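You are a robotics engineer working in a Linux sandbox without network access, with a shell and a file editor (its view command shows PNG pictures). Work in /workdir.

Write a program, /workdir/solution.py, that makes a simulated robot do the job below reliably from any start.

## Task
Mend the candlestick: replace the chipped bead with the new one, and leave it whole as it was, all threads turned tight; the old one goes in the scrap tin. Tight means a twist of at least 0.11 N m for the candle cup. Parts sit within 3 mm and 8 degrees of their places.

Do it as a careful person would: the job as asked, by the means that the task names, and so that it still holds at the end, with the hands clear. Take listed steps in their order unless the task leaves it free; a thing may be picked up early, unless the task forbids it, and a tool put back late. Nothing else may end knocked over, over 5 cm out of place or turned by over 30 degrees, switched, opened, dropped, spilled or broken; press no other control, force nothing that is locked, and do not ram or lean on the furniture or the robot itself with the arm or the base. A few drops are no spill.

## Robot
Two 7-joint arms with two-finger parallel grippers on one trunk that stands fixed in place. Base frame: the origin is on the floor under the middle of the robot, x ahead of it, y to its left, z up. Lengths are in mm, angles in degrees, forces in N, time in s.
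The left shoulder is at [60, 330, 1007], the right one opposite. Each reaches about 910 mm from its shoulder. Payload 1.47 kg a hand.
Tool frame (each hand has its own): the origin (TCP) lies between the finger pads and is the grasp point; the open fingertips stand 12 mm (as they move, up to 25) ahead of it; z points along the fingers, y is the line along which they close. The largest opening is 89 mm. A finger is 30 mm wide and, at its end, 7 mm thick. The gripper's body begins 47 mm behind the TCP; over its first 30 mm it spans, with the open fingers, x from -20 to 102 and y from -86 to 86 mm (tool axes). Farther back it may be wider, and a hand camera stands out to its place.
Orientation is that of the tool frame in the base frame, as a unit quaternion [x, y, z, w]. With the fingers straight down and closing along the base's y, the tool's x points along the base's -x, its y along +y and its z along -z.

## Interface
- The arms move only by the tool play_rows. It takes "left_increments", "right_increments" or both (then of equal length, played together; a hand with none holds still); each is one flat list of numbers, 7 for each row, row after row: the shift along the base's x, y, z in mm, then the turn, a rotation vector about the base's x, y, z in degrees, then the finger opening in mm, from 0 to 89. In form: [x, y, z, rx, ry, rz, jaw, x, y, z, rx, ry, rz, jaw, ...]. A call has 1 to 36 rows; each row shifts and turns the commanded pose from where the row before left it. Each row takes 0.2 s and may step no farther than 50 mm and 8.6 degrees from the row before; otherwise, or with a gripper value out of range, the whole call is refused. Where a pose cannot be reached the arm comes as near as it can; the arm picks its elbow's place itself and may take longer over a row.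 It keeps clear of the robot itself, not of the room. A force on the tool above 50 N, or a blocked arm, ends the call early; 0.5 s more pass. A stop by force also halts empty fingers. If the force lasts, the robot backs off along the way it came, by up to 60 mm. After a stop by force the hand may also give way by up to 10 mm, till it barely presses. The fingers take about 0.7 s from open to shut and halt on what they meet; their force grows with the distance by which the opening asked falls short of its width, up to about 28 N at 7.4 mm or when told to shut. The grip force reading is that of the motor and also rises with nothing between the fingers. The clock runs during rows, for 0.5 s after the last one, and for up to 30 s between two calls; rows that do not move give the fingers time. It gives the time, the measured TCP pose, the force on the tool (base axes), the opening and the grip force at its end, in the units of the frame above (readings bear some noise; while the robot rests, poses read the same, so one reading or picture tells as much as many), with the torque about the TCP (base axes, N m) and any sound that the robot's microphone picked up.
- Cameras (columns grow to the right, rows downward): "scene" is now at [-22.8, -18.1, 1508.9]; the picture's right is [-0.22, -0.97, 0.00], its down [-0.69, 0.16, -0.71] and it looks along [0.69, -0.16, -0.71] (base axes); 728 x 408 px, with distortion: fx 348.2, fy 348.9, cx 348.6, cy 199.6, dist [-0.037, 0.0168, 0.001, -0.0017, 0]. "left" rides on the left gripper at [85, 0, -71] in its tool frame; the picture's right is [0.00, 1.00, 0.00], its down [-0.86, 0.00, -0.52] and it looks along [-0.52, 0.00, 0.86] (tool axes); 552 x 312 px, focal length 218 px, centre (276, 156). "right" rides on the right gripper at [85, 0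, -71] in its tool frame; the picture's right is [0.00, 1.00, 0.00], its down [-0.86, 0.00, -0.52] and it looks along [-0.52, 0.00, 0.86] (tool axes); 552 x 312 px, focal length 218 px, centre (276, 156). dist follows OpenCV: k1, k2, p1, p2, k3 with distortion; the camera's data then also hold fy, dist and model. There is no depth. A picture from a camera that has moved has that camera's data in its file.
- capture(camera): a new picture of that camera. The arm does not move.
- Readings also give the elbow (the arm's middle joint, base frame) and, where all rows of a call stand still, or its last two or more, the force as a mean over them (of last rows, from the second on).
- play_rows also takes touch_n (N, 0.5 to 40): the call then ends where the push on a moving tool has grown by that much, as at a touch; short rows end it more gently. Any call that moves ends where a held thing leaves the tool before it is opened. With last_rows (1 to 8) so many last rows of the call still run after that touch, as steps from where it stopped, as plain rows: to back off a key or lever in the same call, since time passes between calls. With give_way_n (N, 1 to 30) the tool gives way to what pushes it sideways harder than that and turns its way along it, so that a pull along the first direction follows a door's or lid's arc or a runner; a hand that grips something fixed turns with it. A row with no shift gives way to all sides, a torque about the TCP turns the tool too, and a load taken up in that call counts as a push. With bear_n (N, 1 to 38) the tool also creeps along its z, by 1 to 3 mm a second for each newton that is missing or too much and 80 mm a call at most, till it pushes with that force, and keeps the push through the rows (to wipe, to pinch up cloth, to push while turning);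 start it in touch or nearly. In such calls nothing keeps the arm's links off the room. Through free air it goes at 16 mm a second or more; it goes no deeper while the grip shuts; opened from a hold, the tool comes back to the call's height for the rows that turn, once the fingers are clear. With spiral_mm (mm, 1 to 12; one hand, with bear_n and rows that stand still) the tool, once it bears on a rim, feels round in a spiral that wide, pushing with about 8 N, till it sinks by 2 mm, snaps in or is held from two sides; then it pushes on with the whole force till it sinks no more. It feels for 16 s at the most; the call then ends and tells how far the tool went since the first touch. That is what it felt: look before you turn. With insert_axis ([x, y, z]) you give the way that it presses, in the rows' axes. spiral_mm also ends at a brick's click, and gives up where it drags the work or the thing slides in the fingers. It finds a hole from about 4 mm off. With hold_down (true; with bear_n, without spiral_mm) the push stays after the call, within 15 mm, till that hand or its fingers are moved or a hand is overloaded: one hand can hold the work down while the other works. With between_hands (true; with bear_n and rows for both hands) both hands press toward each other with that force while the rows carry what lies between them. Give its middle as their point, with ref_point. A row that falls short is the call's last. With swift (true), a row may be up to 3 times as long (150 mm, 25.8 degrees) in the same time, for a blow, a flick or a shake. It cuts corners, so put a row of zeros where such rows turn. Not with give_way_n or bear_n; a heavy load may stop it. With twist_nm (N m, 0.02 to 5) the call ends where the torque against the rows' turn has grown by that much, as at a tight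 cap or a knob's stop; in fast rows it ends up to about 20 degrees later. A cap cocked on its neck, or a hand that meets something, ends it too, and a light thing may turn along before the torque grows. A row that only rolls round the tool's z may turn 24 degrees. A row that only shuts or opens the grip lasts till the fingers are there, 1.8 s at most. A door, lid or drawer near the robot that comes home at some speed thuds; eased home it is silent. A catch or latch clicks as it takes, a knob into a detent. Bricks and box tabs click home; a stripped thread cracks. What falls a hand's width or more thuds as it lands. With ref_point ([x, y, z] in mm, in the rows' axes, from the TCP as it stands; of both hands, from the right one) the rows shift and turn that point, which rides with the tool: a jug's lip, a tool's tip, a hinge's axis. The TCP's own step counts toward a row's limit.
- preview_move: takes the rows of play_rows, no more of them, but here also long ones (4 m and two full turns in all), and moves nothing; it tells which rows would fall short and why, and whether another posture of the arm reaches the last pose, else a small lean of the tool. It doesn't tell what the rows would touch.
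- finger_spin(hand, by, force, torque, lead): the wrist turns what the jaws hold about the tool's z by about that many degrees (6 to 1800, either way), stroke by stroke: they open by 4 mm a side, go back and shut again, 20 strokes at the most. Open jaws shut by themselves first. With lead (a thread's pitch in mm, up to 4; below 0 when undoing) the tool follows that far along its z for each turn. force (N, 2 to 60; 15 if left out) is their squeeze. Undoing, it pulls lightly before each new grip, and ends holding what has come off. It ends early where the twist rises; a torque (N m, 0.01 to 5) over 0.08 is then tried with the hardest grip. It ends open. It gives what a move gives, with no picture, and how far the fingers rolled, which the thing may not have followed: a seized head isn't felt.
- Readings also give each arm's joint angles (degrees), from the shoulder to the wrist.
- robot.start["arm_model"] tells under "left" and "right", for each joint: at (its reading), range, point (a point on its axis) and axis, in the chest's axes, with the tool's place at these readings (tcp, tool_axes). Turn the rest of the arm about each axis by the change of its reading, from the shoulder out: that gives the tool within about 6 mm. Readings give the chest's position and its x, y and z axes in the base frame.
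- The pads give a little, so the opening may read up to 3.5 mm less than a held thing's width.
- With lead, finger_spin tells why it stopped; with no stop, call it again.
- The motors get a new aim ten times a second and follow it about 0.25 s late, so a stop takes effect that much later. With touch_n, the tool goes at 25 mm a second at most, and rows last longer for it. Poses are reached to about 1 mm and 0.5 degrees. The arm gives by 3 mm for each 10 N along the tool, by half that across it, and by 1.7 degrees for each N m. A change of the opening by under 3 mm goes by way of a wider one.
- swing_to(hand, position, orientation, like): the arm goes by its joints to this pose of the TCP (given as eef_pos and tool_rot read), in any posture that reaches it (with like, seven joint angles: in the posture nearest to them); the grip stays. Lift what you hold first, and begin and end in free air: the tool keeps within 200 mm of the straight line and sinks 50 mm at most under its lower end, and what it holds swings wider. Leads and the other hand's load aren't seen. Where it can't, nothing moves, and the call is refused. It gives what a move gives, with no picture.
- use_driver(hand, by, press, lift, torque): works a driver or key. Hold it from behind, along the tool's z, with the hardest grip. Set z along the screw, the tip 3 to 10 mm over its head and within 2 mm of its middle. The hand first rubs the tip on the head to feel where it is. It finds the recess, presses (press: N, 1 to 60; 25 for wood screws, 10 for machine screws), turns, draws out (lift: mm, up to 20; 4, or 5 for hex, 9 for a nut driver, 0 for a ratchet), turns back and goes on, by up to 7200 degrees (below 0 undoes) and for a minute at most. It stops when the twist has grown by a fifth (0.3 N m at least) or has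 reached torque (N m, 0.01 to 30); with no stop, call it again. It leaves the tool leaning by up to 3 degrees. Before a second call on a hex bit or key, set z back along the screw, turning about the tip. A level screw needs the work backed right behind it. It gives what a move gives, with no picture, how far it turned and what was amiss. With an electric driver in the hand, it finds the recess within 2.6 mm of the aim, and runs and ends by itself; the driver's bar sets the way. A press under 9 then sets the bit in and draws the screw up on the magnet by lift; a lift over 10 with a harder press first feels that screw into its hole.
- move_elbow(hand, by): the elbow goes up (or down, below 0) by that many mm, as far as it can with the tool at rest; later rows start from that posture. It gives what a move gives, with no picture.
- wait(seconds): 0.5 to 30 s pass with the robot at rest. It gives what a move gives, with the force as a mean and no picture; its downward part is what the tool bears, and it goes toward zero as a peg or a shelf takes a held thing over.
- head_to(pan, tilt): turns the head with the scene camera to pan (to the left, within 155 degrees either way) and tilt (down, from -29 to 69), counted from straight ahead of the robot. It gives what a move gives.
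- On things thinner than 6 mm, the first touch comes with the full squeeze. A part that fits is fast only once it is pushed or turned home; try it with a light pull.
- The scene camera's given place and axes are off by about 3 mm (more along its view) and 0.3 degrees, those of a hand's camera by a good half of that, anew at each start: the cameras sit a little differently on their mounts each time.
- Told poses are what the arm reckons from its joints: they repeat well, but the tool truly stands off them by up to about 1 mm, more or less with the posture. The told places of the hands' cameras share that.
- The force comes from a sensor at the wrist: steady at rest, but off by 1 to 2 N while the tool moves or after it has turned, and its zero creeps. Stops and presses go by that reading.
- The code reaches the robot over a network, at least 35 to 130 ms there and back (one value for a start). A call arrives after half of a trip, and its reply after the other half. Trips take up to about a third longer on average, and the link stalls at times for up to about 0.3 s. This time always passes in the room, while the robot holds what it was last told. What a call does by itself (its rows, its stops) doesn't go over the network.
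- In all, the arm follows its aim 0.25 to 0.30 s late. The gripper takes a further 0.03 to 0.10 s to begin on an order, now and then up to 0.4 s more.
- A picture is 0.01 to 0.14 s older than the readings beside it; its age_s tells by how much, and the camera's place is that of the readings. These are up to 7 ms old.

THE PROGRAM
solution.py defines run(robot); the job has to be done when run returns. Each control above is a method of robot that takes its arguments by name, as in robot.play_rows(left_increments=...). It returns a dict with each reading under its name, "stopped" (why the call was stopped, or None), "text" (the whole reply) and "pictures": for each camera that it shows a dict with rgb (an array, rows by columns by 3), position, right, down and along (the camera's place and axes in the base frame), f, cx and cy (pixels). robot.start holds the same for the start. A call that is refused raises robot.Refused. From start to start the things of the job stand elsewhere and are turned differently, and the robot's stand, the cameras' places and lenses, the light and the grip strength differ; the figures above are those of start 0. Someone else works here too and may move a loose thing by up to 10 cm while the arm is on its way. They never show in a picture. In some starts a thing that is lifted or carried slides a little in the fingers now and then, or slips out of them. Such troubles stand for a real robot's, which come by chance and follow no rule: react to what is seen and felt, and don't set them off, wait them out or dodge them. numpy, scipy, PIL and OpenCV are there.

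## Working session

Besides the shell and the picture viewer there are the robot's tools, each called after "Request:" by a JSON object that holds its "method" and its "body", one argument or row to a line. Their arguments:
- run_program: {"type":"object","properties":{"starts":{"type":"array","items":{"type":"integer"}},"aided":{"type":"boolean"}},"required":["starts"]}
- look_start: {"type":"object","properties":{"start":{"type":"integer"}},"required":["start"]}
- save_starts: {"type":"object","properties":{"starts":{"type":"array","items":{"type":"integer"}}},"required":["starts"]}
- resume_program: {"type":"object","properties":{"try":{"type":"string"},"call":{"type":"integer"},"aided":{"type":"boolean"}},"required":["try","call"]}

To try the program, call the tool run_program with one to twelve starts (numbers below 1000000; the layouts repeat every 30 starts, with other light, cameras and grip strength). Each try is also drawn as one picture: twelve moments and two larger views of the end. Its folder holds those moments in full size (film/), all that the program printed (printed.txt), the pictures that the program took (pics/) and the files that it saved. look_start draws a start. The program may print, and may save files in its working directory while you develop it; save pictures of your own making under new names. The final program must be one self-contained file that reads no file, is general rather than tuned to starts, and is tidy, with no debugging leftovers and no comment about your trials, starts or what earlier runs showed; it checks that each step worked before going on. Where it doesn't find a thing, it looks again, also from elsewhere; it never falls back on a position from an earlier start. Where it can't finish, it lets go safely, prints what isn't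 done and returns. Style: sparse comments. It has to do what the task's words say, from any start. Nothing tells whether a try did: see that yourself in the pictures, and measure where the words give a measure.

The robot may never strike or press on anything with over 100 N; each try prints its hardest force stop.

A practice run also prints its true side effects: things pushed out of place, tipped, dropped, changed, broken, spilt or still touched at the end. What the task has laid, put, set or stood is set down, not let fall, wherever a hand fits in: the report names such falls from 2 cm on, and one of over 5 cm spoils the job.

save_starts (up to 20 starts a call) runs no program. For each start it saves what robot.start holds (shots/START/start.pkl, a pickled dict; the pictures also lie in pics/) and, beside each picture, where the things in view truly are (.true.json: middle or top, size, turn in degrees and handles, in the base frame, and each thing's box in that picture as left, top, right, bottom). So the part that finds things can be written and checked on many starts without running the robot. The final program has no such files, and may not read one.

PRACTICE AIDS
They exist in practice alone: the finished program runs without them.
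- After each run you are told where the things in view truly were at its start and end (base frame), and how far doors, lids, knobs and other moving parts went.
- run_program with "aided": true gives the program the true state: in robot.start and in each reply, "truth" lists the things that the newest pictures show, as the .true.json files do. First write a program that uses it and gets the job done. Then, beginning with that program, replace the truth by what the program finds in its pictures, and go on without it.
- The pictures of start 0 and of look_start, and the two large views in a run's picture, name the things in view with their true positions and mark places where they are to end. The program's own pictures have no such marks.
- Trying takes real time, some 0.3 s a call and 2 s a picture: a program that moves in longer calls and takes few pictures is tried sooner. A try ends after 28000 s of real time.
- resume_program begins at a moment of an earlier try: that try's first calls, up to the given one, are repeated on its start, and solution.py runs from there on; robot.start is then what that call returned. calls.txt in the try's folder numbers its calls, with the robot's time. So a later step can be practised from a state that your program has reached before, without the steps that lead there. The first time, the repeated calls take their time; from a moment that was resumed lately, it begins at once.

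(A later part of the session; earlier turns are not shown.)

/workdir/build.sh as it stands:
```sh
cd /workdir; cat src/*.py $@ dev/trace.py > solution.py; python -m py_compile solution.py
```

Request:
{"method": "run_program", "body": {
  "starts": [100,101,102,103,104,105,106,107,108,109,110,111]
}}

```text
start 100: the program ran to its end; ended at 399 s after 205 calls; force stops 0; side effects: none; picture: runs/025_start100/film.png
truly, at the start (base frame, mm): candlestick foot middle [634.0, 90.0, 839.0], turned -39.0 degrees; large blue bead middle [634.0, 90.0, 801.0], turned -39.0 degrees; large yellow bead middle [634.0, 90.0, 823.0], turned -39.0 degrees; large red bead middle [634.0, 90.0, 843.0], turned -39.0 degrees; large yellow bead middle [634.0, 90.0, 863.0], turned -39.0 degrees; new bead middle [633.0, 211.0, 781.0], turned 62.0 degrees; brass drip dish middle [634.0, 90.0, 907.0], turned -39.0 degrees; candle cup middle [634.0, 90.0, 929.0], turned -39.0 degrees; chipped bead middle [634.0, 90.0, 885.0], turned -39.0 degrees; stick scrap top [620.0, -89.0, 764.0], turned -101.0 degrees
truly, at the end (base frame, mm): candlestick foot middle [634.0, 90.0, 839.0], turned -40.0 degrees; large blue bead middle [634.0, 90.0, 801.0], turned -40.0 degrees; large yellow bead middle [634.0, 90.0, 823.0], turned -40.0 degrees; large red bead middle [634.0, 90.0, 843.0], turned -40.0 degrees; large yellow bead middle [634.0, 90.0, 863.0], turned -40.0 degrees; new bead middle [633.0, 89.0, 885.0], turned -53.0 degrees; brass drip dish middle [634.0, 89.0, 907.0], turned -40.0 degrees; candle cup middle [634.0, 90.0, 929.0], turned 144.0 degrees; chipped bead middle [624.0, -91.0, 779.0], turned -57.0 degrees; stick scrap top [620.0, -89.0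, 764.0], turned -101.0 degrees; candlestick leaflet middle [667.0, 559.0, 893.0], turned -91.0 degrees; spare bead tray middle [648.0, 242.0, 766.0], turned -99.0 degrees
truly, parts that move: tape measure rewind button slides from 0 (shut) to 1 (open) mm: -0 at the start, -0 to -0 on the way, -0 at the end

start 101: the program ran to its end; ended at 426 s after 232 calls; force stops 0; side effects: none; picture: runs/025_start101/film.png
truly, at the start (base frame, mm): candlestick foot middle [504.0, 95.0, 839.0], turned -117.0 degrees; large blue bead middle [504.0, 95.0, 801.0], turned -117.0 degrees; large yellow bead middle [504.0, 95.0, 823.0], turned -117.0 degrees; large red bead middle [504.0, 95.0, 843.0], turned -117.0 degrees; large yellow bead middle [504.0, 95.0, 863.0], turned -117.0 degrees; new bead middle [590.0, 241.0, 775.0], turned -108.0 degrees; brass drip dish middle [504.0, 95.0, 907.0], turned -117.0 degrees; candle cup middle [504.0, 95.0, 929.0], turned -117.0 degrees; chipped bead middle [504.0, 95.0, 885.0], turned -117.0 degrees; stick scrap top [486.0, -122.0, 764.0], turned -100.0 degrees; scrap tin middle [486.0, -122.0, 774.0], turned -100.0 degrees; spare bead tray middle [470.0, 266.0, 766.0], turned -87.0 degrees; candlestick leaflet middle [520.0, 580.0, 893.0], turned -90.0 degrees
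truly, at the end (base frame, mm): candlestick foot middle [501.0, 94.0, 839.0], turned -120.0 degrees; large blue bead middle [501.0, 94.0, 801.0], turned -120.0 degrees; large yellow bead middle [501.0, 94.0, 823.0], turned -120.0 degrees; large red bead middle [501.0, 94.0, 843.0], turned -121.0 degrees; large yellow bead middle [501.0, 94.0, 863.0], turned -121.0 degrees; new bead middle [500.0, 93.0, 885.0], turned -109.0 degrees; brass drip dish middle [500.0, 93.0, 907.0], turned -48.0 degrees; candle cup middle [501.0, 94.0, 929.0], turned 72.0 degrees; chipped bead middle [486.0, -124.0, 779.0], turned -100.0 degrees; stick scrap top [486.0, -122.0, 764.0], turned -100.0 degrees; spare bead tray middle [470.0, 266.0, 766.0], turned -87.0 degrees; candlestick leaflet middle [520.0, 580.0, 893.0], turned -90.0 degrees; kitchen scale tare button middle [679.0, -475.0, 779.0], slid to -0.0 (shut 0.0, open 2.0); small flowered vase middle [699.0, 303.0, 789.0], turned -150.0 degrees; glue tube cap middle [695.0, 335.0, 770.0], turned -48.0 degrees; tape measure rewind button middle [752.0, 334.0, 802.0], slid to -0.0 (shut 0.0, open 1.0)
truly, parts that move: tape measure rewind button slides from 0 (shut) to 1 (open) mm: -0 at the start, -0 to -0 on the way, -0 at the end; kitchen scale tare button slides from 0 (shut) to 2 (open) mm: -0 at the start, -0 to -0 on the way, -0 at the end; packing drawer slides from 0 (shut) to 320 (open) mm: 0 at the start, 0 to 0 on the way, 0 at the end
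Setback: the drip dish slipped out of the fingers.

start 102: the program ran to its end; ended at 383 s after 200 calls; force stops 0; side effects: none; picture: runs/025_start102/film.png
truly, at the start (base frame, mm): candlestick foot middle [567.0, 104.0, 839.0], turned -86.0 degrees; large blue bead middle [567.0, 104.0, 801.0], turned -86.0 degrees; large yellow bead middle [567.0, 104.0, 823.0], turned -86.0 degrees; large red bead middle [567.0, 104.0, 843.0], turned -86.0 degrees; large yellow bead middle [567.0, 104.0, 863.0], turned -86.0 degrees; new bead middle [743.0, 91.0, 775.0], turned -56.0 degrees; brass drip dish middle [567.0, 104.0, 907.0], turned -86.0 degrees; candle cup middle [567.0, 104.0, 929.0], turned -86.0 degrees; chipped bead middle [567.0, 104.0, 885.0], turned -86.0 degrees; stick scrap top [560.0, -95.0, 764.0], turned -102.0 degrees; spare bead tray middle [515.0, 265.0, 766.0], turned -90.0 degrees; scrap tin middle [560.0, -95.0, 774.0], turned -102.0 degrees; candlestick leaflet middle [565.0, 579.0, 893.0], turned -88.0 degrees
truly, at the end (base frame, mm): candlestick foot middle [567.0, 105.0, 839.0], turned -87.0 degrees; large blue bead middle [567.0, 105.0, 801.0], turned -87.0 degrees; large yellow bead middle [567.0, 105.0, 823.0], turned -87.0 degrees; large red bead middle [567.0, 105.0, 843.0], turned -87.0 degrees; large yellow bead middle [567.0, 105.0, 863.0], turned -88.0 degrees; new bead middle [567.0, 105.0, 885.0], turned -97.0 degrees; brass drip dish middle [568.0, 105.0, 907.0], turned -88.0 degrees; candle cup middle [567.0, 105.0, 929.0], turned 105.0 degrees; chipped bead middle [559.0, -96.0, 779.0], turned -75.0 degrees; stick scrap top [560.0, -95.0, 764.0], turned -102.0 degrees; spare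 bead tray middle [515.0, 265.0, 766.0], turned -90.0 degrees; candlestick leaflet middle [565.0, 579.0, 893.0], turned -88.0 degrees; long beading needle middle [755.0, 312.0, 827.0], turned -153.0 degrees; glue tube cap middle [728.0, 341.0, 770.0], turned -49.0 degrees; small flowered vase middle [749.0, 303.0, 789.0], turned -150.0 degrees; kitchen scale tare button middle [729.0, -475.0, 779.0], slid to -0.0 (shut 0.0, open 2.0)
truly, parts that move: tape measure rewind button slides from 0 (shut) to 1 (open) mm: -0 at the start, -0 to -0 on the way, -0 at the end; kitchen scale tare button slides from 0 (shut) to 2 (open) mm: -0 at the start, -0 to -0 on the way, -0 at the end

start 103: the program ran to its end; ended at 362 s after 198 calls; force stops 0; side effects: none; picture: runs/025_start103/film.png
truly, at the start (base frame, mm): candlestick foot middle [545.0, 15.0, 839.0], turned -92.0 degrees; large blue bead middle [545.0, 15.0, 801.0], turned -92.0 degrees; large yellow bead middle [545.0, 15.0, 823.0], turned -92.0 degrees; large red bead middle [545.0, 15.0, 843.0], turned -92.0 degrees; large yellow bead middle [545.0, 15.0, 863.0], turned -92.0 degrees; new bead middle [603.0, 108.0, 775.0], turned 91.0 degrees; brass drip dish middle [545.0, 15.0, 907.0], turned -92.0 degrees; candle cup middle [545.0, 15.0, 929.0], turned -92.0 degrees; chipped bead middle [545.0, 15.0, 885.0], turned -92.0 degrees; stick scrap top [559.0, -137.0, 764.0], turned -89.0 degrees; scrap tin middle [559.0, -137.0, 774.0], turned -89.0 degrees; round medallion blank middle [720.0, -255.0, 762.0], turned -90.0 degrees; polished cabochon stone middle [725.0, -170.0, 765.0], turned -90.0 degrees; spare bead tray middle [522.0, 277.0, 766.0], turned -71.0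 degrees; polished cabochon stone middle [750.0, -210.0, 765.0], turned -90.0 degrees
truly, at the end (base frame, mm): candlestick foot middle [544.0, 15.0, 839.0], turned -92.0 degrees; large blue bead middle [544.0, 15.0, 801.0], turned -92.0 degrees; large yellow bead middle [544.0, 15.0, 823.0], turned -92.0 degrees; large red bead middle [544.0, 15.0, 843.0], turned -93.0 degrees; large yellow bead middle [544.0, 15.0, 863.0], turned -93.0 degrees; new bead middle [545.0, 14.0, 885.0], turned -2.0 degrees; brass drip dish middle [545.0, 14.0, 907.0], turned -93.0 degrees; candle cup middle [544.0, 15.0, 929.0], turned 100.0 degrees; chipped bead middle [559.0, -141.0, 779.0], turned -59.0 degrees; stick scrap top [559.0, -137.0, 764.0], turned -89.0 degrees; spare bead tray middle [522.0, 277.0, 766.0], turned -71.0 degrees; candlestick leaflet middle [556.0, 578.0, 893.0], turned -91.0 degrees; kitchen scale tare button middle [729.0, -475.0, 779.0], slid to -0.0 (shut 0.0, open 2.0); small flowered vase middle [749.0, 303.0, 789.0], turned -150.0 degrees
truly, parts that move: packing drawer slides from 0 (shut) to 320 (open) mm: 0 at the start, 0 to 0 on the way, 0 at the end; tape measure rewind button slides from 0 (shut) to 1 (open) mm: -0 at the start, -0 to -0 on the way, -0 at the end; kitchen scale tare button slides from 0 (shut) to 2 (open) mm: -0 at the start, -0 to -0 on the way, -0 at the end

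start 104: the program ran to its end; ended at 382 s after 212 calls; force stops 0; side effects: none; picture: runs/025_start104/film.png
truly, at the start (base frame, mm): candlestick foot middle [522.0, 86.0, 839.0], turned -57.0 degrees; large blue bead middle [522.0, 86.0, 801.0], turned -57.0 degrees; large yellow bead middle [522.0, 86.0, 823.0], turned -57.0 degrees; large red bead middle [522.0, 86.0, 843.0], turned -57.0 degrees; large yellow bead middle [522.0, 86.0, 863.0], turned -57.0 degrees; new bead middle [685.0, 87.0, 775.0], turned 60.0 degrees; brass drip dish middle [522.0, 86.0, 907.0], turned -57.0 degrees; candle cup middle [522.0, 86.0, 929.0], turned -57.0 degrees; chipped bead middle [522.0, 86.0, 885.0], turned -57.0 degrees; stick scrap top [541.0, -80.0, 764.0], turned -84.0 degrees; spare bead tray middle [560.0, 331.0, 766.0], turned -103.0 degrees; scrap tin middle [541.0, -80.0, 774.0], turned -84.0 degrees
truly, at the end (base frame, mm): candlestick foot middle [521.0, 86.0, 839.0], turned -58.0 degrees; large blue bead middle [521.0, 86.0, 801.0], turned -59.0 degrees; large yellow bead middle [521.0, 86.0, 823.0], turned -59.0 degrees; large red bead middle [521.0, 86.0, 843.0], turned -59.0 degrees; large yellow bead middle [521.0, 86.0, 863.0], turned -59.0 degrees; new bead middle [521.0, 85.0, 885.0], turned 60.0 degrees; brass drip dish middle [521.0, 85.0, 907.0], turned -16.0 degrees; candle cup middle [521.0, 86.0, 929.0], turned 133.0 degrees; chipped bead middle [538.0, -83.0, 779.0], turned -24.0 degrees; stick scrap top [541.0, -80.0, 764.0], turned -84.0 degrees; spare bead tray middle [560.0, 331.0, 766.0], turned -103.0 degrees; candlestick leaflet middle [574.0, 633.0, 893.0], turned -90.0 degrees; kitchen scale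 tare button middle [729.0, -425.0, 779.0], slid to -0.0 (shut 0.0, open 2.0); small flowered vase middle [749.0, 353.0, 789.0], turned -150.0 degrees
truly, parts that move: kitchen scale tare button slides from 0 (shut) to 2 (open) mm: -0 at the start, -0 to -0 on the way, -0 at the end; packing drawer slides from 0 (shut) to 320 (open) mm: 0 at the start, 0 to 0 on the way, 0 at the end; tape measure rewind button slides from 0 (shut) to 1 (open) mm: -0 at the start, -0 to -0 on the way, -0 at the end

start 105: the program ran to its end; ended at 379 s after 200 calls; force stops 0; side effects: none; picture: runs/025_start105/film.png
truly, at the start (base frame, mm): candlestick foot middle [599.0, 88.0, 839.0], turned -90.0 degrees; large blue bead middle [599.0, 88.0, 801.0], turned -90.0 degrees; large yellow bead middle [599.0, 88.0, 823.0], turned -90.0 degrees; large red bead middle [599.0, 88.0, 843.0], turned -90.0 degrees; large yellow bead middle [599.0, 88.0, 863.0], turned -90.0 degrees; new bead middle [680.0, 260.0, 775.0], turned -118.0 degrees; brass drip dish middle [599.0, 88.0, 907.0], turned -90.0 degrees; candle cup middle [599.0, 88.0, 929.0], turned -90.0 degrees; chipped bead middle [599.0, 88.0, 885.0], turned -90.0 degrees; stick scrap top [804.0, 66.0, 764.0], turned -85.0 degrees; spare bead tray middle [573.0, 298.0, 766.0], turned -81.0 degrees
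truly, at the end (base frame, mm): candlestick foot middle [598.0, 91.0, 839.0], turned -95.0 degrees; large blue bead middle [598.0, 91.0, 801.0], turned -95.0 degrees; large yellow bead middle [598.0, 91.0, 823.0], turned -95.0 degrees; large red bead middle [598.0, 91.0, 843.0], turned -95.0 degrees; large yellow bead middle [598.0, 91.0, 863.0], turned -96.0 degrees; new bead middle [598.0, 91.0, 885.0], turned -134.0 degrees; brass drip dish middle [598.0, 91.0, 907.0], turned -170.0 degrees; candle cup middle [598.0, 91.0, 929.0], turned 90.0 degrees; chipped bead middle [817.0, 67.0, 779.0], turned -61.0 degrees; stick scrap top [804.0, 66.0, 764.0], turned -85.0 degrees; spare bead tray middle [573.0, 298.0, 766.0], turned -81.0 degrees; candlestick leaflet middle [609.0, 618.0, 893.0], turned -87.0 degrees
truly, parts that move: tape measure rewind button slides from 0 (shut) to 1 (open) mm: -0 at the start, -0 to -0 on the way, -0 at the end

start 106: the program ran to its end; ended at 398 s after 202 calls; force stops 0; side effects: none; picture: runs/025_start106/film.png
truly, at the start (base frame, mm): candlestick foot middle [672.0, 202.0, 839.0], turned -85.0 degrees; large blue bead middle [672.0, 202.0, 801.0], turned -85.0 degrees; large yellow bead middle [672.0, 202.0, 823.0], turned -85.0 degrees; large red bead middle [672.0, 202.0, 843.0], turned -85.0 degrees; large yellow bead middle [672.0, 202.0, 863.0], turned -85.0 degrees; new bead middle [635.0, 103.0, 775.0], turned 173.0 degrees; brass drip dish middle [672.0, 202.0, 907.0], turned -85.0 degrees; candle cup middle [672.0, 202.0, 929.0], turned -85.0 degrees; chipped bead middle [672.0, 202.0, 885.0], turned -85.0 degrees; stick scrap top [667.0, -14.0, 764.0], turned -103.0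 degrees
truly, at the end (base frame, mm): candlestick foot middle [673.0, 203.0, 839.0], turned -85.0 degrees; large blue bead middle [673.0, 203.0, 801.0], turned -85.0 degrees; large yellow bead middle [673.0, 203.0, 823.0], turned -85.0 degrees; large red bead middle [673.0, 203.0, 843.0], turned -85.0 degrees; large yellow bead middle [673.0, 203.0, 863.0], turned -85.0 degrees; new bead middle [673.0, 204.0, 885.0], turned -95.0 degrees; brass drip dish middle [673.0, 203.0, 907.0], turned 49.0 degrees; candle cup middle [673.0, 203.0, 929.0], turned 100.0 degrees; chipped bead middle [668.0, -13.0, 779.0], turned -84.0 degrees; stick scrap top [667.0, -14.0, 764.0], turned -103.0 degrees; spare bead tray middle [658.0, 353.0, 766.0], turned -67.0 degrees
truly, parts that move: tape measure rewind button slides from 0 (shut) to 1 (open) mm: -0 at the start, -0 to -0 on the way, -0 at the end

start 107: the program ran to its end; ended at 399 s after 210 calls; force stops 0; side effects: none; picture: runs/025_start107/film.png
truly, at the start (base frame, mm): candlestick foot middle [534.0, 101.0, 839.0], turned -153.0 degrees; large blue bead middle [534.0, 101.0, 801.0], turned -153.0 degrees; large yellow bead middle [534.0, 101.0, 823.0], turned -153.0 degrees; large red bead middle [534.0, 101.0, 843.0], turned -153.0 degrees; large yellow bead middle [534.0, 101.0, 863.0], turned -153.0 degrees; new bead middle [552.0, 236.0, 781.0], turned -129.0 degrees; brass drip dish middle [534.0, 101.0, 907.0], turned -153.0 degrees; candle cup middle [534.0, 101.0, 929.0], turned -153.0 degrees; chipped bead middle [534.0, 101.0, 885.0], turned -153.0 degrees; stick scrap top [553.0, -98.0, 764.0], turned -66.0 degrees; spare bead tray middle [538.0, 270.0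, 766.0], turned -101.0 degrees; scrap tin middle [553.0, -98.0, 774.0], turned -66.0 degrees
truly, at the end (base frame, mm): candlestick foot middle [534.0, 100.0, 839.0], turned -154.0 degrees; large blue bead middle [534.0, 100.0, 801.0], turned -154.0 degrees; large yellow bead middle [534.0, 100.0, 823.0], turned -154.0 degrees; large red bead middle [534.0, 100.0, 843.0], turned -154.0 degrees; large yellow bead middle [534.0, 100.0, 863.0], turned -155.0 degrees; new bead middle [534.0, 99.0, 885.0], turned -160.0 degrees; brass drip dish middle [534.0, 101.0, 907.0], turned -162.0 degrees; candle cup middle [534.0, 100.0, 929.0], turned 25.0 degrees; chipped bead middle [553.0, -103.0, 779.0], turned -117.0 degrees; stick scrap top [553.0, -98.0, 764.0], turned -66.0 degrees; spare bead tray middle [538.0, 268.0, 766.0], turned -101.0 degrees; candlestick leaflet middle [576.0, 596.0, 893.0], turned -90.0 degrees; glue tube cap middle [728.0, 341.0, 770.0], turned -49.0 degrees; small flowered vase middle [749.0, 303.0, 789.0], turned -150.0 degrees; kitchen scale tare button middle [729.0, -475.0, 779.0], slid to -0.0 (shut 0.0, open 2.0); glue tube cap middle [745.0, 335.0, 770.0], turned -48.0 degrees
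truly, parts that move: tape measure rewind button slides from 0 (shut) to 1 (open) mm: -0 at the start, -0 to -0 on the way, -0 at the end; kitchen scale tare button slides from 0 (shut) to 2 (open) mm: -0 at the start, -0 to -0 on the way, -0 at the end

start 108: the program ran to its end; ended at 443 s after 241 calls; force stops 0; side effects: none; picture: runs/025_start108/film.png
truly, at the start (base frame, mm): candlestick foot middle [680.0, -60.0, 839.0], turned -97.0 degrees; large blue bead middle [680.0, -60.0, 801.0], turned -97.0 degrees; large yellow bead middle [680.0, -60.0, 823.0], turned -97.0 degrees; large red bead middle [680.0, -60.0, 843.0], turned -97.0 degrees; large yellow bead middle [680.0, -60.0, 863.0], turned -97.0 degrees; new bead middle [629.0, 169.0, 775.0], turned -150.0 degrees; brass drip dish middle [680.0, -60.0, 907.0], turned -97.0 degrees; candle cup middle [680.0, -60.0, 929.0], turned -97.0 degrees; chipped bead middle [680.0, -60.0, 885.0], turned -97.0 degrees; stick scrap top [535.0, -140.0, 764.0], turned -102.0 degrees; spare bead tray middle [528.0, 297.0, 766.0], turned -105.0 degrees; scrap tin middle [535.0, -140.0, 774.0], turned -102.0 degrees
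truly, at the end (base frame, mm): candlestick foot middle [679.0, -60.0, 839.0], turned -97.0 degrees; large blue bead middle [679.0, -60.0, 801.0], turned -97.0 degrees; large yellow bead middle [679.0, -60.0, 823.0], turned -98.0 degrees; large red bead middle [679.0, -60.0, 843.0], turned -98.0 degrees; large yellow bead middle [679.0, -60.0, 863.0], turned -98.0 degrees; new bead middle [679.0, -61.0, 885.0], turned 163.0 degrees; brass drip dish middle [679.0, -59.0, 907.0], turned -83.0 degrees; candle cup middle [679.0, -60.0, 929.0], turned 92.0 degrees; chipped bead middle [536.0, -142.0, 779.0], turned -131.0 degrees; stick scrap top [535.0, -140.0, 764.0], turned -102.0 degrees; candlestick leaflet middle [558.0, 596.0, 893.0], turned -89.0 degrees; spare bead tray middle [528.0, 297.0, 766.0], turned -105.0 degrees; scrap tin middle [535.0, -140.0, 774.0], turned -102.0 degrees; round medallion blank middle [720.0, -255.0, 762.0], turned -90.0 degrees
truly, parts that move: packing drawer slides from 0 (shut) to 320 (open) mm: 0 at the start, 0 to 0 on the way, 0 at the end; tape measure rewind button slides from 0 (shut) to 1 (open) mm: -0 at the start, -0 to -0 on the way, -0 at the end
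Setback: the new bead is not where it was.
Setback: the new bead slipped out of the fingers.

start 109: the program ran to its end; ended at 388 s after 205 calls; force stops 0; side effects: none; picture: runs/025_start109/film.png
truly, at the start (base frame, mm): candlestick foot middle [627.0, 40.0, 839.0], turned -123.0 degrees; large blue bead middle [627.0, 40.0, 801.0], turned -123.0 degrees; large yellow bead middle [627.0, 40.0, 823.0], turned -123.0 degrees; large red bead middle [627.0, 40.0, 843.0], turned -123.0 degrees; large yellow bead middle [627.0, 40.0, 863.0], turned -123.0 degrees; new bead middle [609.0, 174.0, 775.0], turned 60.0 degrees; brass drip dish middle [627.0, 40.0, 907.0], turned -123.0 degrees; candle cup middle [627.0, 40.0, 929.0], turned -123.0 degrees; chipped bead middle [627.0, 40.0, 885.0], turned -123.0 degrees; stick scrap top [542.0, -130.0, 764.0], turned -114.0 degrees; spare bead tray middle [532.0, 283.0, 766.0], turned -101.0 degrees; scrap tin middle [542.0, -130.0, 774.0], turned -114.0 degrees
truly, at the end (base frame, mm): candlestick foot middle [627.0, 39.0, 839.0], turned -126.0 degrees; large blue bead middle [627.0, 39.0, 801.0], turned -126.0 degrees; large yellow bead middle [627.0, 39.0, 823.0], turned -126.0 degrees; large red bead middle [627.0, 39.0, 843.0], turned -127.0 degrees; large yellow bead middle [627.0, 39.0, 863.0], turned -127.0 degrees; new bead middle [627.0, 38.0, 885.0], turned 58.0 degrees; brass drip dish middle [626.0, 39.0, 907.0], turned -131.0 degrees; candle cup middle [627.0, 39.0, 929.0], turned 58.0 degrees; chipped bead middle [544.0, -131.0, 779.0], turned -119.0 degrees; stick scrap top [542.0, -130.0, 764.0], turned -114.0 degrees; spare bead tray middle [532.0, 283.0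, 766.0], turned -101.0 degrees; candlestick leaflet middle [566.0, 580.0, 893.0], turned -89.0 degrees; kitchen scale tare button middle [729.0, -475.0, 779.0], slid to -0.0 (shut 0.0, open 2.0); small flowered vase middle [749.0, 303.0, 789.0], turned -150.0 degrees
truly, parts that move: tape measure rewind button slides from 0 (shut) to 1 (open) mm: -0 at the start, -0 to -0 on the way, -0 at the end; packing drawer slides from 0 (shut) to 320 (open) mm: 0 at the start, 0 to 0 on the way, 0 at the end; kitchen scale tare button slides from 0 (shut) to 2 (open) mm: -0 at the start, -0 to -0 on the way, -0 at the end

start 110: the program ran to its end; ended at 358 s after 197 calls; force stops 0; side effects: none; picture: runs/025_start110/film.png
truly, at the start (base frame, mm): candlestick foot middle [590.0, -34.0, 839.0], turned -109.0 degrees; large blue bead middle [590.0, -34.0, 801.0], turned -109.0 degrees; large yellow bead middle [590.0, -34.0, 823.0], turned -109.0 degrees; large red bead middle [590.0, -34.0, 843.0], turned -109.0 degrees; large yellow bead middle [590.0, -34.0, 863.0], turned -109.0 degrees; new bead middle [705.0, 65.0, 775.0], turned 135.0 degrees; brass drip dish middle [590.0, -34.0, 907.0], turned -109.0 degrees; candle cup middle [590.0, -34.0, 929.0], turned -109.0 degrees; chipped bead middle [590.0, -34.0, 885.0], turned -109.0 degrees; stick scrap top [588.0, -227.0, 764.0], turned -77.0 degrees; scrap tin middle [588.0, -227.0, 774.0], turned -77.0 degrees; spare bead tray middle [569.0, 175.0, 766.0], turned -82.0 degrees
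truly, at the end (base frame, mm): candlestick foot middle [590.0, -33.0, 839.0], turned -108.0 degrees; large blue bead middle [590.0, -33.0, 801.0], turned -108.0 degrees; large yellow bead middle [590.0, -33.0, 823.0], turned -108.0 degrees; large red bead middle [590.0, -33.0, 843.0], turned -109.0 degrees; large yellow bead middle [590.0, -33.0, 863.0], turned -109.0 degrees; new bead middle [590.0, -33.0, 885.0], turned 134.0 degrees; brass drip dish middle [590.0, -33.0, 907.0], turned -124.0 degrees; candle cup middle [590.0, -33.0, 929.0], turned 81.0 degrees; chipped bead middle [588.0, -232.0, 779.0], turned -125.0 degrees; stick scrap top [588.0, -227.0, 764.0], turned -77.0 degrees; candlestick leaflet middle [602.0, 477.0, 893.0], turned -88.0 degrees; scrap tin middle [588.0, -227.0, 774.0], turned -77.0 degrees; spare bead tray middle [569.0, 175.0, 766.0], turned -82.0 degrees
truly, parts that move: packing drawer slides from 0 (shut) to 320 (open) mm: 0 at the start, 0 to 0 on the way, 0 at the end; tape measure rewind button slides from 0 (shut) to 1 (open) mm: -0 at the start, -0 to -0 on the way, -0 at the end

start 111: the program ran to its end; ended at 411 s after 223 calls; force stops 0; side effects: none; picture: runs/025_start111/film.png
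truly, at the start (base frame, mm): candlestick foot middle [608.0, 234.0, 839.0], turned -97.0 degrees; large blue bead middle [608.0, 234.0, 801.0], turned -97.0 degrees; large yellow bead middle [608.0, 234.0, 823.0], turned -97.0 degrees; large red bead middle [608.0, 234.0, 843.0], turned -97.0 degrees; large yellow bead middle [608.0, 234.0, 863.0], turned -97.0 degrees; new bead middle [508.0, 341.0, 781.0], turned 89.0 degrees; brass drip dish middle [608.0, 234.0, 907.0], turned -97.0 degrees; candle cup middle [608.0, 234.0, 929.0], turned -97.0 degrees; chipped bead middle [608.0, 234.0, 885.0], turned -97.0 degrees; stick scrap top [519.0, -33.0, 764.0], turned -102.0 degrees; spare bead tray middle [540.0, 370.0, 766.0], turned -90.0 degrees; candlestick leaflet middle [566.0, 697.0, 893.0], turned -93.0 degrees; glue tube cap middle [728.0, 441.0, 770.0], turned -49.0 degrees; small flowered vase middle [749.0, 403.0, 789.0], turned -150.0 degrees; glue tube cap middle [745.0, 435.0, 770.0], turned -48.0 degrees; small glue tube middle [757.0, 466.0, 771.0], turned -49.0 degrees
truly, at the end (base frame, mm): candlestick foot middle [608.0, 233.0, 839.0], turned -98.0 degrees; large blue bead middle [608.0, 233.0, 801.0], turned -98.0 degrees; large yellow bead middle [608.0, 233.0, 823.0], turned -99.0 degrees; large red bead middle [608.0, 233.0, 843.0], turned -99.0 degrees; large yellow bead middle [608.0, 233.0, 863.0], turned -99.0 degrees; new bead middle [608.0, 233.0, 885.0], turned 78.0 degrees; brass drip dish middle [609.0, 233.0, 907.0], turned -180.0 degrees; candle cup middle [608.0, 233.0, 929.0], turned 93.0 degrees; chipped bead middle [520.0, -33.0, 779.0], turned -129.0 degrees; stick scrap top [519.0, -33.0, 764.0], turned -102.0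 degrees; spare bead tray middle [540.0, 370.0, 766.0], turned -90.0 degrees; long beading needle middle [751.0, 414.0, 826.0], turned -153.0 degrees; long beading needle middle [752.0, 413.0, 827.0], turned -152.0 degrees; long beading needle middle [752.0, 414.0, 826.0], turned -153.0 degrees; long beading needle middle [755.0, 412.0, 827.0], turned -153.0 degrees; kitchen scale tare button middle [729.0, -375.0, 779.0], slid to -0.0 (shut 0.0, open 2.0)
truly, parts that move: tape measure rewind button slides from 0 (shut) to 1 (open) mm: -0 at the start, -0 to -0 on the way, -0 at the end; packing drawer slides from 0 (shut) to 320 (open) mm: 0 at the start, 0 to 0 on the way, 0 at the end; kitchen scale tare button slides from 0 (shut) to 2 (open) mm: -0 at the start, -0 to -0 on the way, -0 at the end
Setback: the drip dish slipped out of the fingers.
```

```bash
cd /workdir; python3 sm.py 025 2>&1 | cut -c1-220 | head -60; grep -l "leant\|hardest press" runs/025*/log.txt
```

```text
025_start100 dabs b5 d1 c1 | twist rows x,12,4 | rim 973.2
      #11  [-172.7 0.2 0.1] F[-0.5 -0.2 0.1] T0.01 w50.7 !left hand out of reach approached as far as the arm can: row 1
025_start101 dabs b1 d3 c2 | twist rows x,16,7 | rim 972.8
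      #11 ] [-177.8 0.1 0. ] F[0.2 0.0 -0.1] T0.01 w49.9 !left hand out of reach approached as far as the arm can: row 1
025_start102 dabs b2 d1 c1 | twist rows x,11,3 | rim 973.1
      #11 0] [-174. -0.1 -0.1] F[0.1 0.2 0.1] T0.0 w50.0 !left hand out of reach approached as far as the arm can: row 1
025_start103 dabs b1 d1 c1 | twist rows x,14,3 | rim 973.5
      #11 0] [177.6 0. 0.2] F[-0.1 0.2 -0.1] T0.01 w50.0 !left hand out of reach approached as far as the arm can: row 1
025_start104 dabs b3 d1 c4 | twist rows x,16,7 | rim 972.8
      #11 -177.5 -0.2 -0.1] F[-0.2 0.1 -0.2] T0.01 w50.0 !left hand out of reach approached as far as the arm can: row 1
025_start105 dabs b1 d1 c2 | twist rows x,21,3 | rim 973.1
      #11  [-173.8 -0.1 -0. ] F[0.0 0.1 -0.5] T0.0 w49.9 !left hand out of reach approached as far as the arm can: row 1
025_start106 dabs b2 d2 c1 | twist rows x,15,3 | rim 972.5
      #11  [-161.2 0.1 -0.3] F[0.0 0.0 0.1] T-0.02 w49.9 !left hand out of reach approached as far as the arm can: row 1
025_start107 dabs b1 d5 c3 | twist rows x,23,3 | rim 973.1
      #11  [-175.8 0.1 -0.5] F[-0.3 0.3 0.0] T0.01 w50.0 !left hand out of reach approached as far as the arm can: row 1
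025_start108 dabs b0 b1 d1 c3 | twist rows x,17,8 | rim 972.3
025_start109 dabs b1 d2 c3 | twist rows x,13,3 | rim 972.6
      #11 [-176.8 -0.1 -0. ] F[-0.1 -0.5 0.5] T0.0 w50.0 !left hand out of reach approached as far as the arm can: row 1
025_start110 dabs b1 d2 c1 | twist rows x,14,2 | rim 973.4
      #144  [179.2 0.1 -0.1] F[-1.1 -2.6 3.7] T0.0 w25.9 !right hand out of reach approached as far as the arm can: row 1
025_start111 dabs b3 d0 d1 c1 | twist rows x,15,3 | rim 972.7
      #11  [-159.6 0.1 -0.1] F[-0.4 0.3 -0.2] T0.0 w50.1 !left hand out of reach approached as far as the arm can: row 1
```

```bash
cd /workdir && n=$(grep -n "not where it was" runs/025_start108/log.txt | head -1 | cut -d: -f1); sed -n "$((n-22)),$((n+75))p" runs/025_start108/log.txt | grep -v "travel\|reach_st\|> respot\|circle" | cut -c1-200
```

```text
< sightings [[ 534.9 -143.7  775. ]] cpu 0.0
> take new bead
> pick new bead right
> choose_grasp new bead right
< choose_grasp [right Pose([620.8 162.1 788.1] 45 12)] cpu 0.2
> close_in right new bead Pose([620.8 162.1 788.1] 45 12)
100 189.2 play_ l n4 d[ 0.2 109.9 0.3 0.1] j89 -> [490.0 440.2 1138.0] [-90.1 -0.2 0. ] F[-0.5 0.5 -0.1] T-0.02 w88.8
101 192.4 play_ r n9 d[81.3 299. -0.6 56.9] j55 -> [618.6 159.3 975.0] [45. -12.1 -0.3] F[0.0 -0.3 -0.4] T0.01 w54.8
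102 192.4 captu right
   fit 1 Fit([629.3 168.1 775.1] ax[  0.   0. 100.] s1.00) 
   fit 1 Fit([629.3 168.1 775. ] ax[  0.   0. 100.] s1.00) 
   fit 1 Fit([629.3 168.1 775. ] ax[  0.   0. 100.] s1.00) 
< respot True cpu 0.1
103 194.3 play_ r n4 d[ 8.9 7. -141.9 0.1] j55 -> [627.6 165.8 832.9] [44.9 -11.9 0. ] F[0.3 -0.1 -0.2] T0.01 w54.8
104 194.3 captu right
   fit 1 Fit([629.3 168.1 775. ] ax[  0.   0. 100.] s0.00) 
> sightings new bead [view]
< sightings [] cpu 0.0
< respot RAISED Trouble('the new bead is not where it was')
< close_in RAISED Trouble('the new bead is not where it was')
< pick RAISED Trouble('the new bead is not where it was')
< take RAISED Trouble('the new bead is not where it was')
> empty_hands
> seek new bead
105 196.3 play_ r n5 d[-8.4 -7.3 142.1 -0. ] j55 -> [619.1 159.3 975.8] [45. -12.2 0. ] F[0.2 -0.2 0.3] T0.0 w54.8
106 200.6 play_ r n14 d[ 60. -220.2 -0.8 98.4] j55 -> [679.0 -60.7 973.2] [143.3 -0. -0.1] F[0.7 -0.1 0.0] T-0.01 w54.8
107 200.6 captu right
   fit 1 Fit([679.  -60.2 760. ] ax[  0.1  -0.  100. ] s1.00) 
108 202.8 play_ r n6 d[ 0.1 0.4 1.8 -119.8] j55 -> [679.2 -60.2 975.8] [23.7 0.1 0. ] F[-0.2 -0.3 -0.1] T-0.01 w54.8
109 202.8 captu right
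110 205.0 play_ r n6 d[ -0.1 -0.1 -0.8 -120.1] j55 -> [678.4 -59.7 975.0] [-96.3 0.1 0.1] F[0.4 -0.1 0.0] T0.0 w54.8
111 205.0 captu right
> spot_on_rod new bead [view view view]
   fit 3 Fit([679.  -60.3 885. ] ax[  0.   0. 100.] s0.00) 
   fit 3 Fit([679.1 -60.3 927. ] ax[  0.   0. 100.] s0.00) 
< spot_on_rod False cpu 0.1
112 205.0 captu scene
> sightings new bead [view view view view]
< sightings [[650.9 104.6 775. ] [809.5 357.1 775. ]] cpu 0.0
> examine new bead [650.9 104.6 775. ]
> choose_grasp new bead right range(0, 360, 15) 60
< choose_grasp [right Pose([648.8 103.4 848.1] 30 12)] cpu 0.2
113 210.6 play_ r n21 d[-29.6 163.1 -126.9 126.3] j70 -> [649.8 103.1 848.1] [30. -12. -0.1] F[0.3 -0.4 0.1] T0.02 w69.6
114 210.6 captu right
> choose_grasp new bead right [90 105 120 135 150] 60
< choose_grasp [right Pose([650.9 102.1 848.1] 90 12)] cpu 0.1
115 213.4 play_ r n5 d[ 0. 0. 126.9 -0. ] j70 -> [649.4 102.8 973.3] [30. -12. -0.1] F[0.1 -0.1 0.0] T0.0 w69.6
116 216.6 play_ r n13 d[ 1.5 -0.7 -125.2 60.1] j70 -> [650.9 102.8 850.0] [90. -12.1 0.1] F[0.6 -0.5 0.4] T0.01 w69.6
117 216.6 captu right
   fit 2 Fit([645.2 101.3 774.4] ax[ -0.1   0.  100. ] s0.98) 
   fit 1 Fit([645.3 101.5 774.4] ax[ -0.1   0.  100. ] s1.00) 
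   fit 1 Fit([645.1 101.2 774.4] ax[ -0.1   0.  100. ] s0.97) 
   fit 2 Fit([645.9 101.9 776.3] ax[88.3  5.9 46.6] s0.97) 
   fit 2 Fit([645.9 102.  776.3] ax[77.3 42.8 46.9] s0.97) 
   fit 2 Fit([645.7 102.  776.1] ax[42.5 80.3 41.8] s0.98) 
   fit 2 Fit([645.6 102.  776.1] ax[ 3.1 85.2 52.2] s0.98) 
   fit 2 Fit([645.5 102.4 776.6] ax[-42.6  82.2  37.9] s0.94) 
   fit 2 Fit([646.5 102.6 778.2] ax[-86.5  49.8  -6.2] s0.80) 
< examine True cpu 0.9
> take new bead
> pick new bead right
> choose_grasp new bead right
< choose_grasp [right Pose([644.   99.2 787.5] 60 12)] cpu 0.2
> close_in right new bead Pose([644.   99.2 787.5] 60 12)
118 219.8 play_ r n5 d[-10.2 -7.4 125. 0. ] j70 -> [640.2 95.0 974.2] [90. -12.1 0.2] F[0.3 0.0 -0.1] T0.0 w69.6
119 221.5 play_ r n5 d[ 3.8 4.2 0.8 -30. ] j55 -> [644.8 99.1 975.6] [60. -11.9 0.2] F[0.5 -0.3 -0.1] T0.02 w54.8
120 221.5 captu right
   fit 1 Fit([645.4 101.5 773.9] ax[  0.   0. 100.] s1.00) 
   fit 1 Fit([645.5 101.5 774.4] ax[  0.   0. 100.] s1.00) 
   fit 1 Fit([645.5 101.6 775. ] ax[  0.   0. 100.] s1.00) 
< respot True cpu 0.0
121 223.3 play_ r n4 d[ -0.6 0.3 -142.5 -0. ] j55 -> [644.2 99.0 833.3] [60.2 -11.8 -0.3] F[0.1 -0.2 -0.4] T0.01 w54.8
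122 223.3 captu right
   fit 1 Fit([645.6 101.1 774.2] ax[  0.   0. 100.] s0.92) 
   fit 2 Fit([645.7 101.3 774.3] ax[  0.   0. 100.] s0.95) 
   fit 2 Fit([645.8 101.5 775. ] ax[  0.   0. 100.] s0.95) 
< respot True cpu 0.1
123 226.2 play_ r n10 d[ 0.3 0.3 -45.2 0. ] j55 touch=4 -> [643.9 98.7 788.2] [60.2 -11.8 -0.3] F[0.3 -0.1 0.0] T0.01 w54.8
124 226.2 captu right
   fit 1 Fit([645.5 101.2 774.6] ax[  0.   0. 100.] s0.78) 
   fit 3 Fit([645.6 101.2 774.5] ax[  0.   0. 100.] s0.89) 
   fit 3 Fit([645.7 101.5 775. ] ax[  0.   0. 100.] s0.89) 
< respot True cpu 0.1
```

```bash
cd /workdir && cp -r src /tmp/src_025 && sh build.sh dev/inject.py && echo ok
```

```text
ok
```

Request:
{"method": "run_program", "body": {
  "starts": [70,79,81,82],
  "aided": true
}}

```text
start 70: the program ran to its end; ended at 505 s after 272 calls; force stops 0; side effects: none; picture: runs/026_start70/film.png
truly, at the start (base frame, mm): candlestick foot middle [634.0, 90.0, 839.0], turned -39.0 degrees; large blue bead middle [634.0, 90.0, 801.0], turned -39.0 degrees; large yellow bead middle [634.0, 90.0, 823.0], turned -39.0 degrees; large red bead middle [634.0, 90.0, 843.0], turned -39.0 degrees; large yellow bead middle [634.0, 90.0, 863.0], turned -39.0 degrees; new bead middle [633.0, 212.0, 781.0], turned 62.0 degrees; brass drip dish middle [634.0, 90.0, 907.0], turned -39.0 degrees; candle cup middle [634.0, 90.0, 929.0], turned -39.0 degrees; chipped bead middle [634.0, 90.0, 885.0], turned -39.0 degrees; stick scrap top [620.0, -89.0, 764.0], turned -101.0 degrees; spare bead tray middle [648.0, 242.0, 766.0], turned -99.0 degrees
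truly, at the end (base frame, mm): candlestick foot middle [633.0, 92.0, 839.0], turned -38.0 degrees; large blue bead middle [633.0, 92.0, 801.0], turned -38.0 degrees; large yellow bead middle [633.0, 92.0, 823.0], turned -39.0 degrees; large red bead middle [633.0, 92.0, 843.0], turned -39.0 degrees; large yellow bead middle [633.0, 92.0, 863.0], turned -39.0 degrees; new bead middle [633.0, 92.0, 885.0], turned -22.0 degrees; brass drip dish middle [633.0, 93.0, 907.0], turned -39.0 degrees; candle cup middle [633.0, 92.0, 929.0], turned -179.0 degrees; chipped bead middle [623.0, -89.0, 779.0], turned -54.0 degrees; stick scrap top [620.0, -89.0, 764.0], turned -101.0 degrees; candlestick leaflet middle [666.0, 559.0, 893.0], turned -91.0 degrees; spare bead tray middle [648.0, 242.0, 766.0], turned -99.0 degrees
truly, parts that move: tape measure rewind button slides from 0 (shut) to 1 (open) mm: -0 at the start, -0 to -0 on the way, -0 at the end
Setback: the candle cup slipped out of the fingers.
(injected: candle cup row 0 of 15, t=304.0)
Setback: the candle cup slipped out of the fingers.

start 79: the program ran to its end; ended at 685 s after 388 calls; force stops 0; side effects: none; picture: runs/026_start79/film.png
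truly, at the start (base frame, mm): candlestick foot middle [627.0, 40.0, 839.0], turned -123.0 degrees; large blue bead middle [627.0, 40.0, 801.0], turned -123.0 degrees; large yellow bead middle [627.0, 40.0, 823.0], turned -123.0 degrees; large red bead middle [627.0, 40.0, 843.0], turned -123.0 degrees; large yellow bead middle [627.0, 40.0, 863.0], turned -123.0 degrees; new bead middle [609.0, 174.0, 775.0], turned 60.0 degrees; brass drip dish middle [627.0, 40.0, 907.0], turned -123.0 degrees; candle cup middle [627.0, 40.0, 929.0], turned -123.0 degrees; chipped bead middle [627.0, 40.0, 885.0], turned -123.0 degrees; stick scrap top [542.0, -130.0, 764.0], turned -114.0 degrees; scrap tin middle [542.0, -130.0, 774.0], turned -114.0 degrees
truly, at the end (base frame, mm): candlestick foot middle [623.0, 40.0, 839.0], turned -129.0 degrees; large blue bead middle [623.0, 39.0, 801.0], turned -129.0 degrees; large yellow bead middle [623.0, 39.0, 823.0], turned -129.0 degrees; large red bead middle [623.0, 39.0, 843.0], turned -129.0 degrees; large yellow bead middle [623.0, 40.0, 863.0], turned -129.0 degrees; new bead middle [623.0, 40.0, 885.0], turned 75.0 degrees; brass drip dish middle [623.0, 40.0, 907.0], turned 157.0 degrees; candle cup middle [623.0, 40.0, 929.0], turned -10.0 degrees; chipped bead middle [545.0, -128.0, 779.0], turned -125.0 degrees; stick scrap top [542.0, -130.0, 764.0], turned -114.0 degrees; spare bead tray middle [532.0, 283.0, 766.0], turned -101.0 degrees; candlestick leaflet middle [566.0, 580.0, 893.0], turned -89.0 degrees; kitchen scale tare button middle [729.0, -475.0, 779.0], slid to -0.0 (shut 0.0, open 2.0); small flowered vase middle [749.0, 303.0, 789.0], turned -150.0 degrees
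truly, parts that move: tape measure rewind button slides from 0 (shut) to 1 (open) mm: -0 at the start, -0 to -0 on the way, -0 at the end; packing drawer slides from 0 (shut) to 320 (open) mm: 0 at the start, 0 to 0 on the way, 0 at the end; kitchen scale tare button slides from 0 (shut) to 2 (open) mm: -0 at the start, -0 to -0 on the way, -0 at the end
(injected: candle cup row 0 of 19, t=116.6)
Setback: the candle cup slipped out of the fingers.
(injected: drip dish row 1 of 4, t=171.6)
Setback: the drip dish slipped out of the fingers.
(injected: new bead row 0 of 7, t=242.2)
Setback: the new bead slipped out of the fingers.
Setback: the new bead slipped out of the fingers.
Setback: the drip dish slipped out of the fingers.

start 81: the program ran to its end; ended at 490 s after 264 calls; force stops 0; side effects: none; picture: runs/026_start81/film.png
truly, at the start (base frame, mm): candlestick foot middle [608.0, 234.0, 839.0], turned -97.0 degrees; large blue bead middle [608.0, 234.0, 801.0], turned -97.0 degrees; large yellow bead middle [608.0, 234.0, 823.0], turned -97.0 degrees; large red bead middle [608.0, 234.0, 843.0], turned -97.0 degrees; large yellow bead middle [608.0, 234.0, 863.0], turned -97.0 degrees; new bead middle [508.0, 341.0, 781.0], turned 89.0 degrees; brass drip dish middle [608.0, 234.0, 907.0], turned -97.0 degrees; candle cup middle [608.0, 234.0, 929.0], turned -97.0 degrees; chipped bead middle [608.0, 234.0, 885.0], turned -97.0 degrees; stick scrap top [519.0, -33.0, 764.0], turned -102.0 degrees; scrap tin middle [519.0, -33.0, 774.0], turned -102.0 degrees; spare bead tray middle [540.0, 370.0, 766.0], turned -90.0 degrees
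truly, at the end (base frame, mm): candlestick foot middle [608.0, 236.0, 839.0], turned -98.0 degrees; large blue bead middle [608.0, 236.0, 801.0], turned -98.0 degrees; large yellow bead middle [608.0, 236.0, 823.0], turned -98.0 degrees; large red bead middle [608.0, 236.0, 843.0], turned -99.0 degrees; large yellow bead middle [608.0, 236.0, 863.0], turned -99.0 degrees; new bead middle [608.0, 236.0, 885.0], turned 73.0 degrees; brass drip dish middle [608.0, 236.0, 907.0], turned -28.0 degrees; candle cup middle [608.0, 236.0, 929.0], turned 127.0 degrees; chipped bead middle [526.0, -33.0, 779.0], turned -126.0 degrees; stick scrap top [519.0, -33.0, 764.0], turned -102.0 degrees; spare bead tray middle [540.0, 371.0, 766.0], turned -91.0 degrees; long beading needle middle [751.0, 414.0, 826.0], turned -153.0 degrees; long beading needle middle [752.0, 413.0, 827.0], turned -152.0 degrees; long beading needle middle [752.0, 414.0, 826.0], turned -153.0 degrees; long beading needle middle [755.0, 412.0, 827.0], turned -153.0 degrees; kitchen scale tare button middle [729.0, -375.0, 779.0], slid to -0.0 (shut 0.0, open 2.0)
truly, parts that move: kitchen scale tare button slides from 0 (shut) to 2 (open) mm: -0 at the start, -0 to -0 on the way, -0 at the end; tape measure rewind button slides from 0 (shut) to 1 (open) mm: -0 at the start, -0 to -0 on the way, -0 at the end; packing drawer slides from 0 (shut) to 320 (open) mm: 0 at the start, 0 to 0 on the way, 0 at the end
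(injected: drip dish row 1 of 4, t=144.9)
Setback: the drip dish slipped out of the fingers.
(injected: chipped bead row 0 of 8, t=190.3)
Setback: the chipped bead slipped out of the fingers.
Setback: the chipped bead slipped out of the fingers.
(injected: candle cup row 0 of 21, t=328.2)
Setback: the candle cup slipped out of the fingers.

start 82: the program ran to its end; ended at 546 s after 295 calls; force stops 0; side effects: none; picture: runs/026_start82/film.png
truly, at the start (base frame, mm): candlestick foot middle [544.0, -47.0, 839.0], turned -83.0 degrees; large blue bead middle [544.0, -47.0, 801.0], turned -83.0 degrees; large yellow bead middle [544.0, -47.0, 823.0], turned -83.0 degrees; large red bead middle [544.0, -47.0, 843.0], turned -83.0 degrees; large yellow bead middle [544.0, -47.0, 863.0], turned -83.0 degrees; new bead middle [641.0, 77.0, 775.0], turned 157.0 degrees; brass drip dish middle [544.0, -47.0, 907.0], turned -83.0 degrees; candle cup middle [544.0, -47.0, 929.0], turned -83.0 degrees; chipped bead middle [544.0, -47.0, 885.0], turned -83.0 degrees; stick scrap top [539.0, -230.0, 764.0], turned -101.0 degrees; spare bead tray middle [529.0, 197.0, 766.0], turned -93.0 degrees; scrap tin middle [539.0, -230.0, 774.0], turned -101.0 degrees
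truly, at the end (base frame, mm): candlestick foot middle [544.0, -47.0, 839.0], turned -83.0 degrees; large blue bead middle [544.0, -47.0, 801.0], turned -83.0 degrees; large yellow bead middle [544.0, -47.0, 823.0], turned -83.0 degrees; large red bead middle [544.0, -47.0, 843.0], turned -84.0 degrees; large yellow bead middle [544.0, -47.0, 863.0], turned -84.0 degrees; new bead middle [543.0, -47.0, 885.0], turned 97.0 degrees; brass drip dish middle [544.0, -47.0, 907.0], turned -137.0 degrees; candle cup middle [544.0, -47.0, 929.0], turned 142.0 degrees; chipped bead middle [527.0, -253.0, 779.0], turned 141.0 degrees; stick scrap top [534.0, -256.0, 764.0], turned -95.0 degrees; candlestick leaflet middle [553.0, 486.0, 893.0], turned -91.0 degrees; scrap tin middle [534.0, -256.0, 774.0], turned -95.0 degrees; spare bead tray middle [529.0, 197.0, 766.0], turned -93.0 degrees; round medallion blank middle [720.0, -355.0, 762.0], turned -90.0 degrees; polished cabochon stone middle [725.0, -270.0, 765.0], turned -90.0 degrees
truly, parts that move: packing drawer slides from 0 (shut) to 320 (open) mm: 0 at the start, 0 to 0 on the way, 0 at the end; tape measure rewind button slides from 0 (shut) to 1 (open) mm: -0 at the start, -0 to -0 on the way, -0 at the end
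(injected: candle cup row 1 of 23, t=116.7)
Setback: the candle cup slipped out of the fingers.
(injected: chipped bead row 1 of 6, t=184.2)
Setback: the chipped bead slipped out of the fingers.
(injected: candle cup row 3 of 7, t=331.5)
Setback: the candle cup slipped out of the fingers.
```

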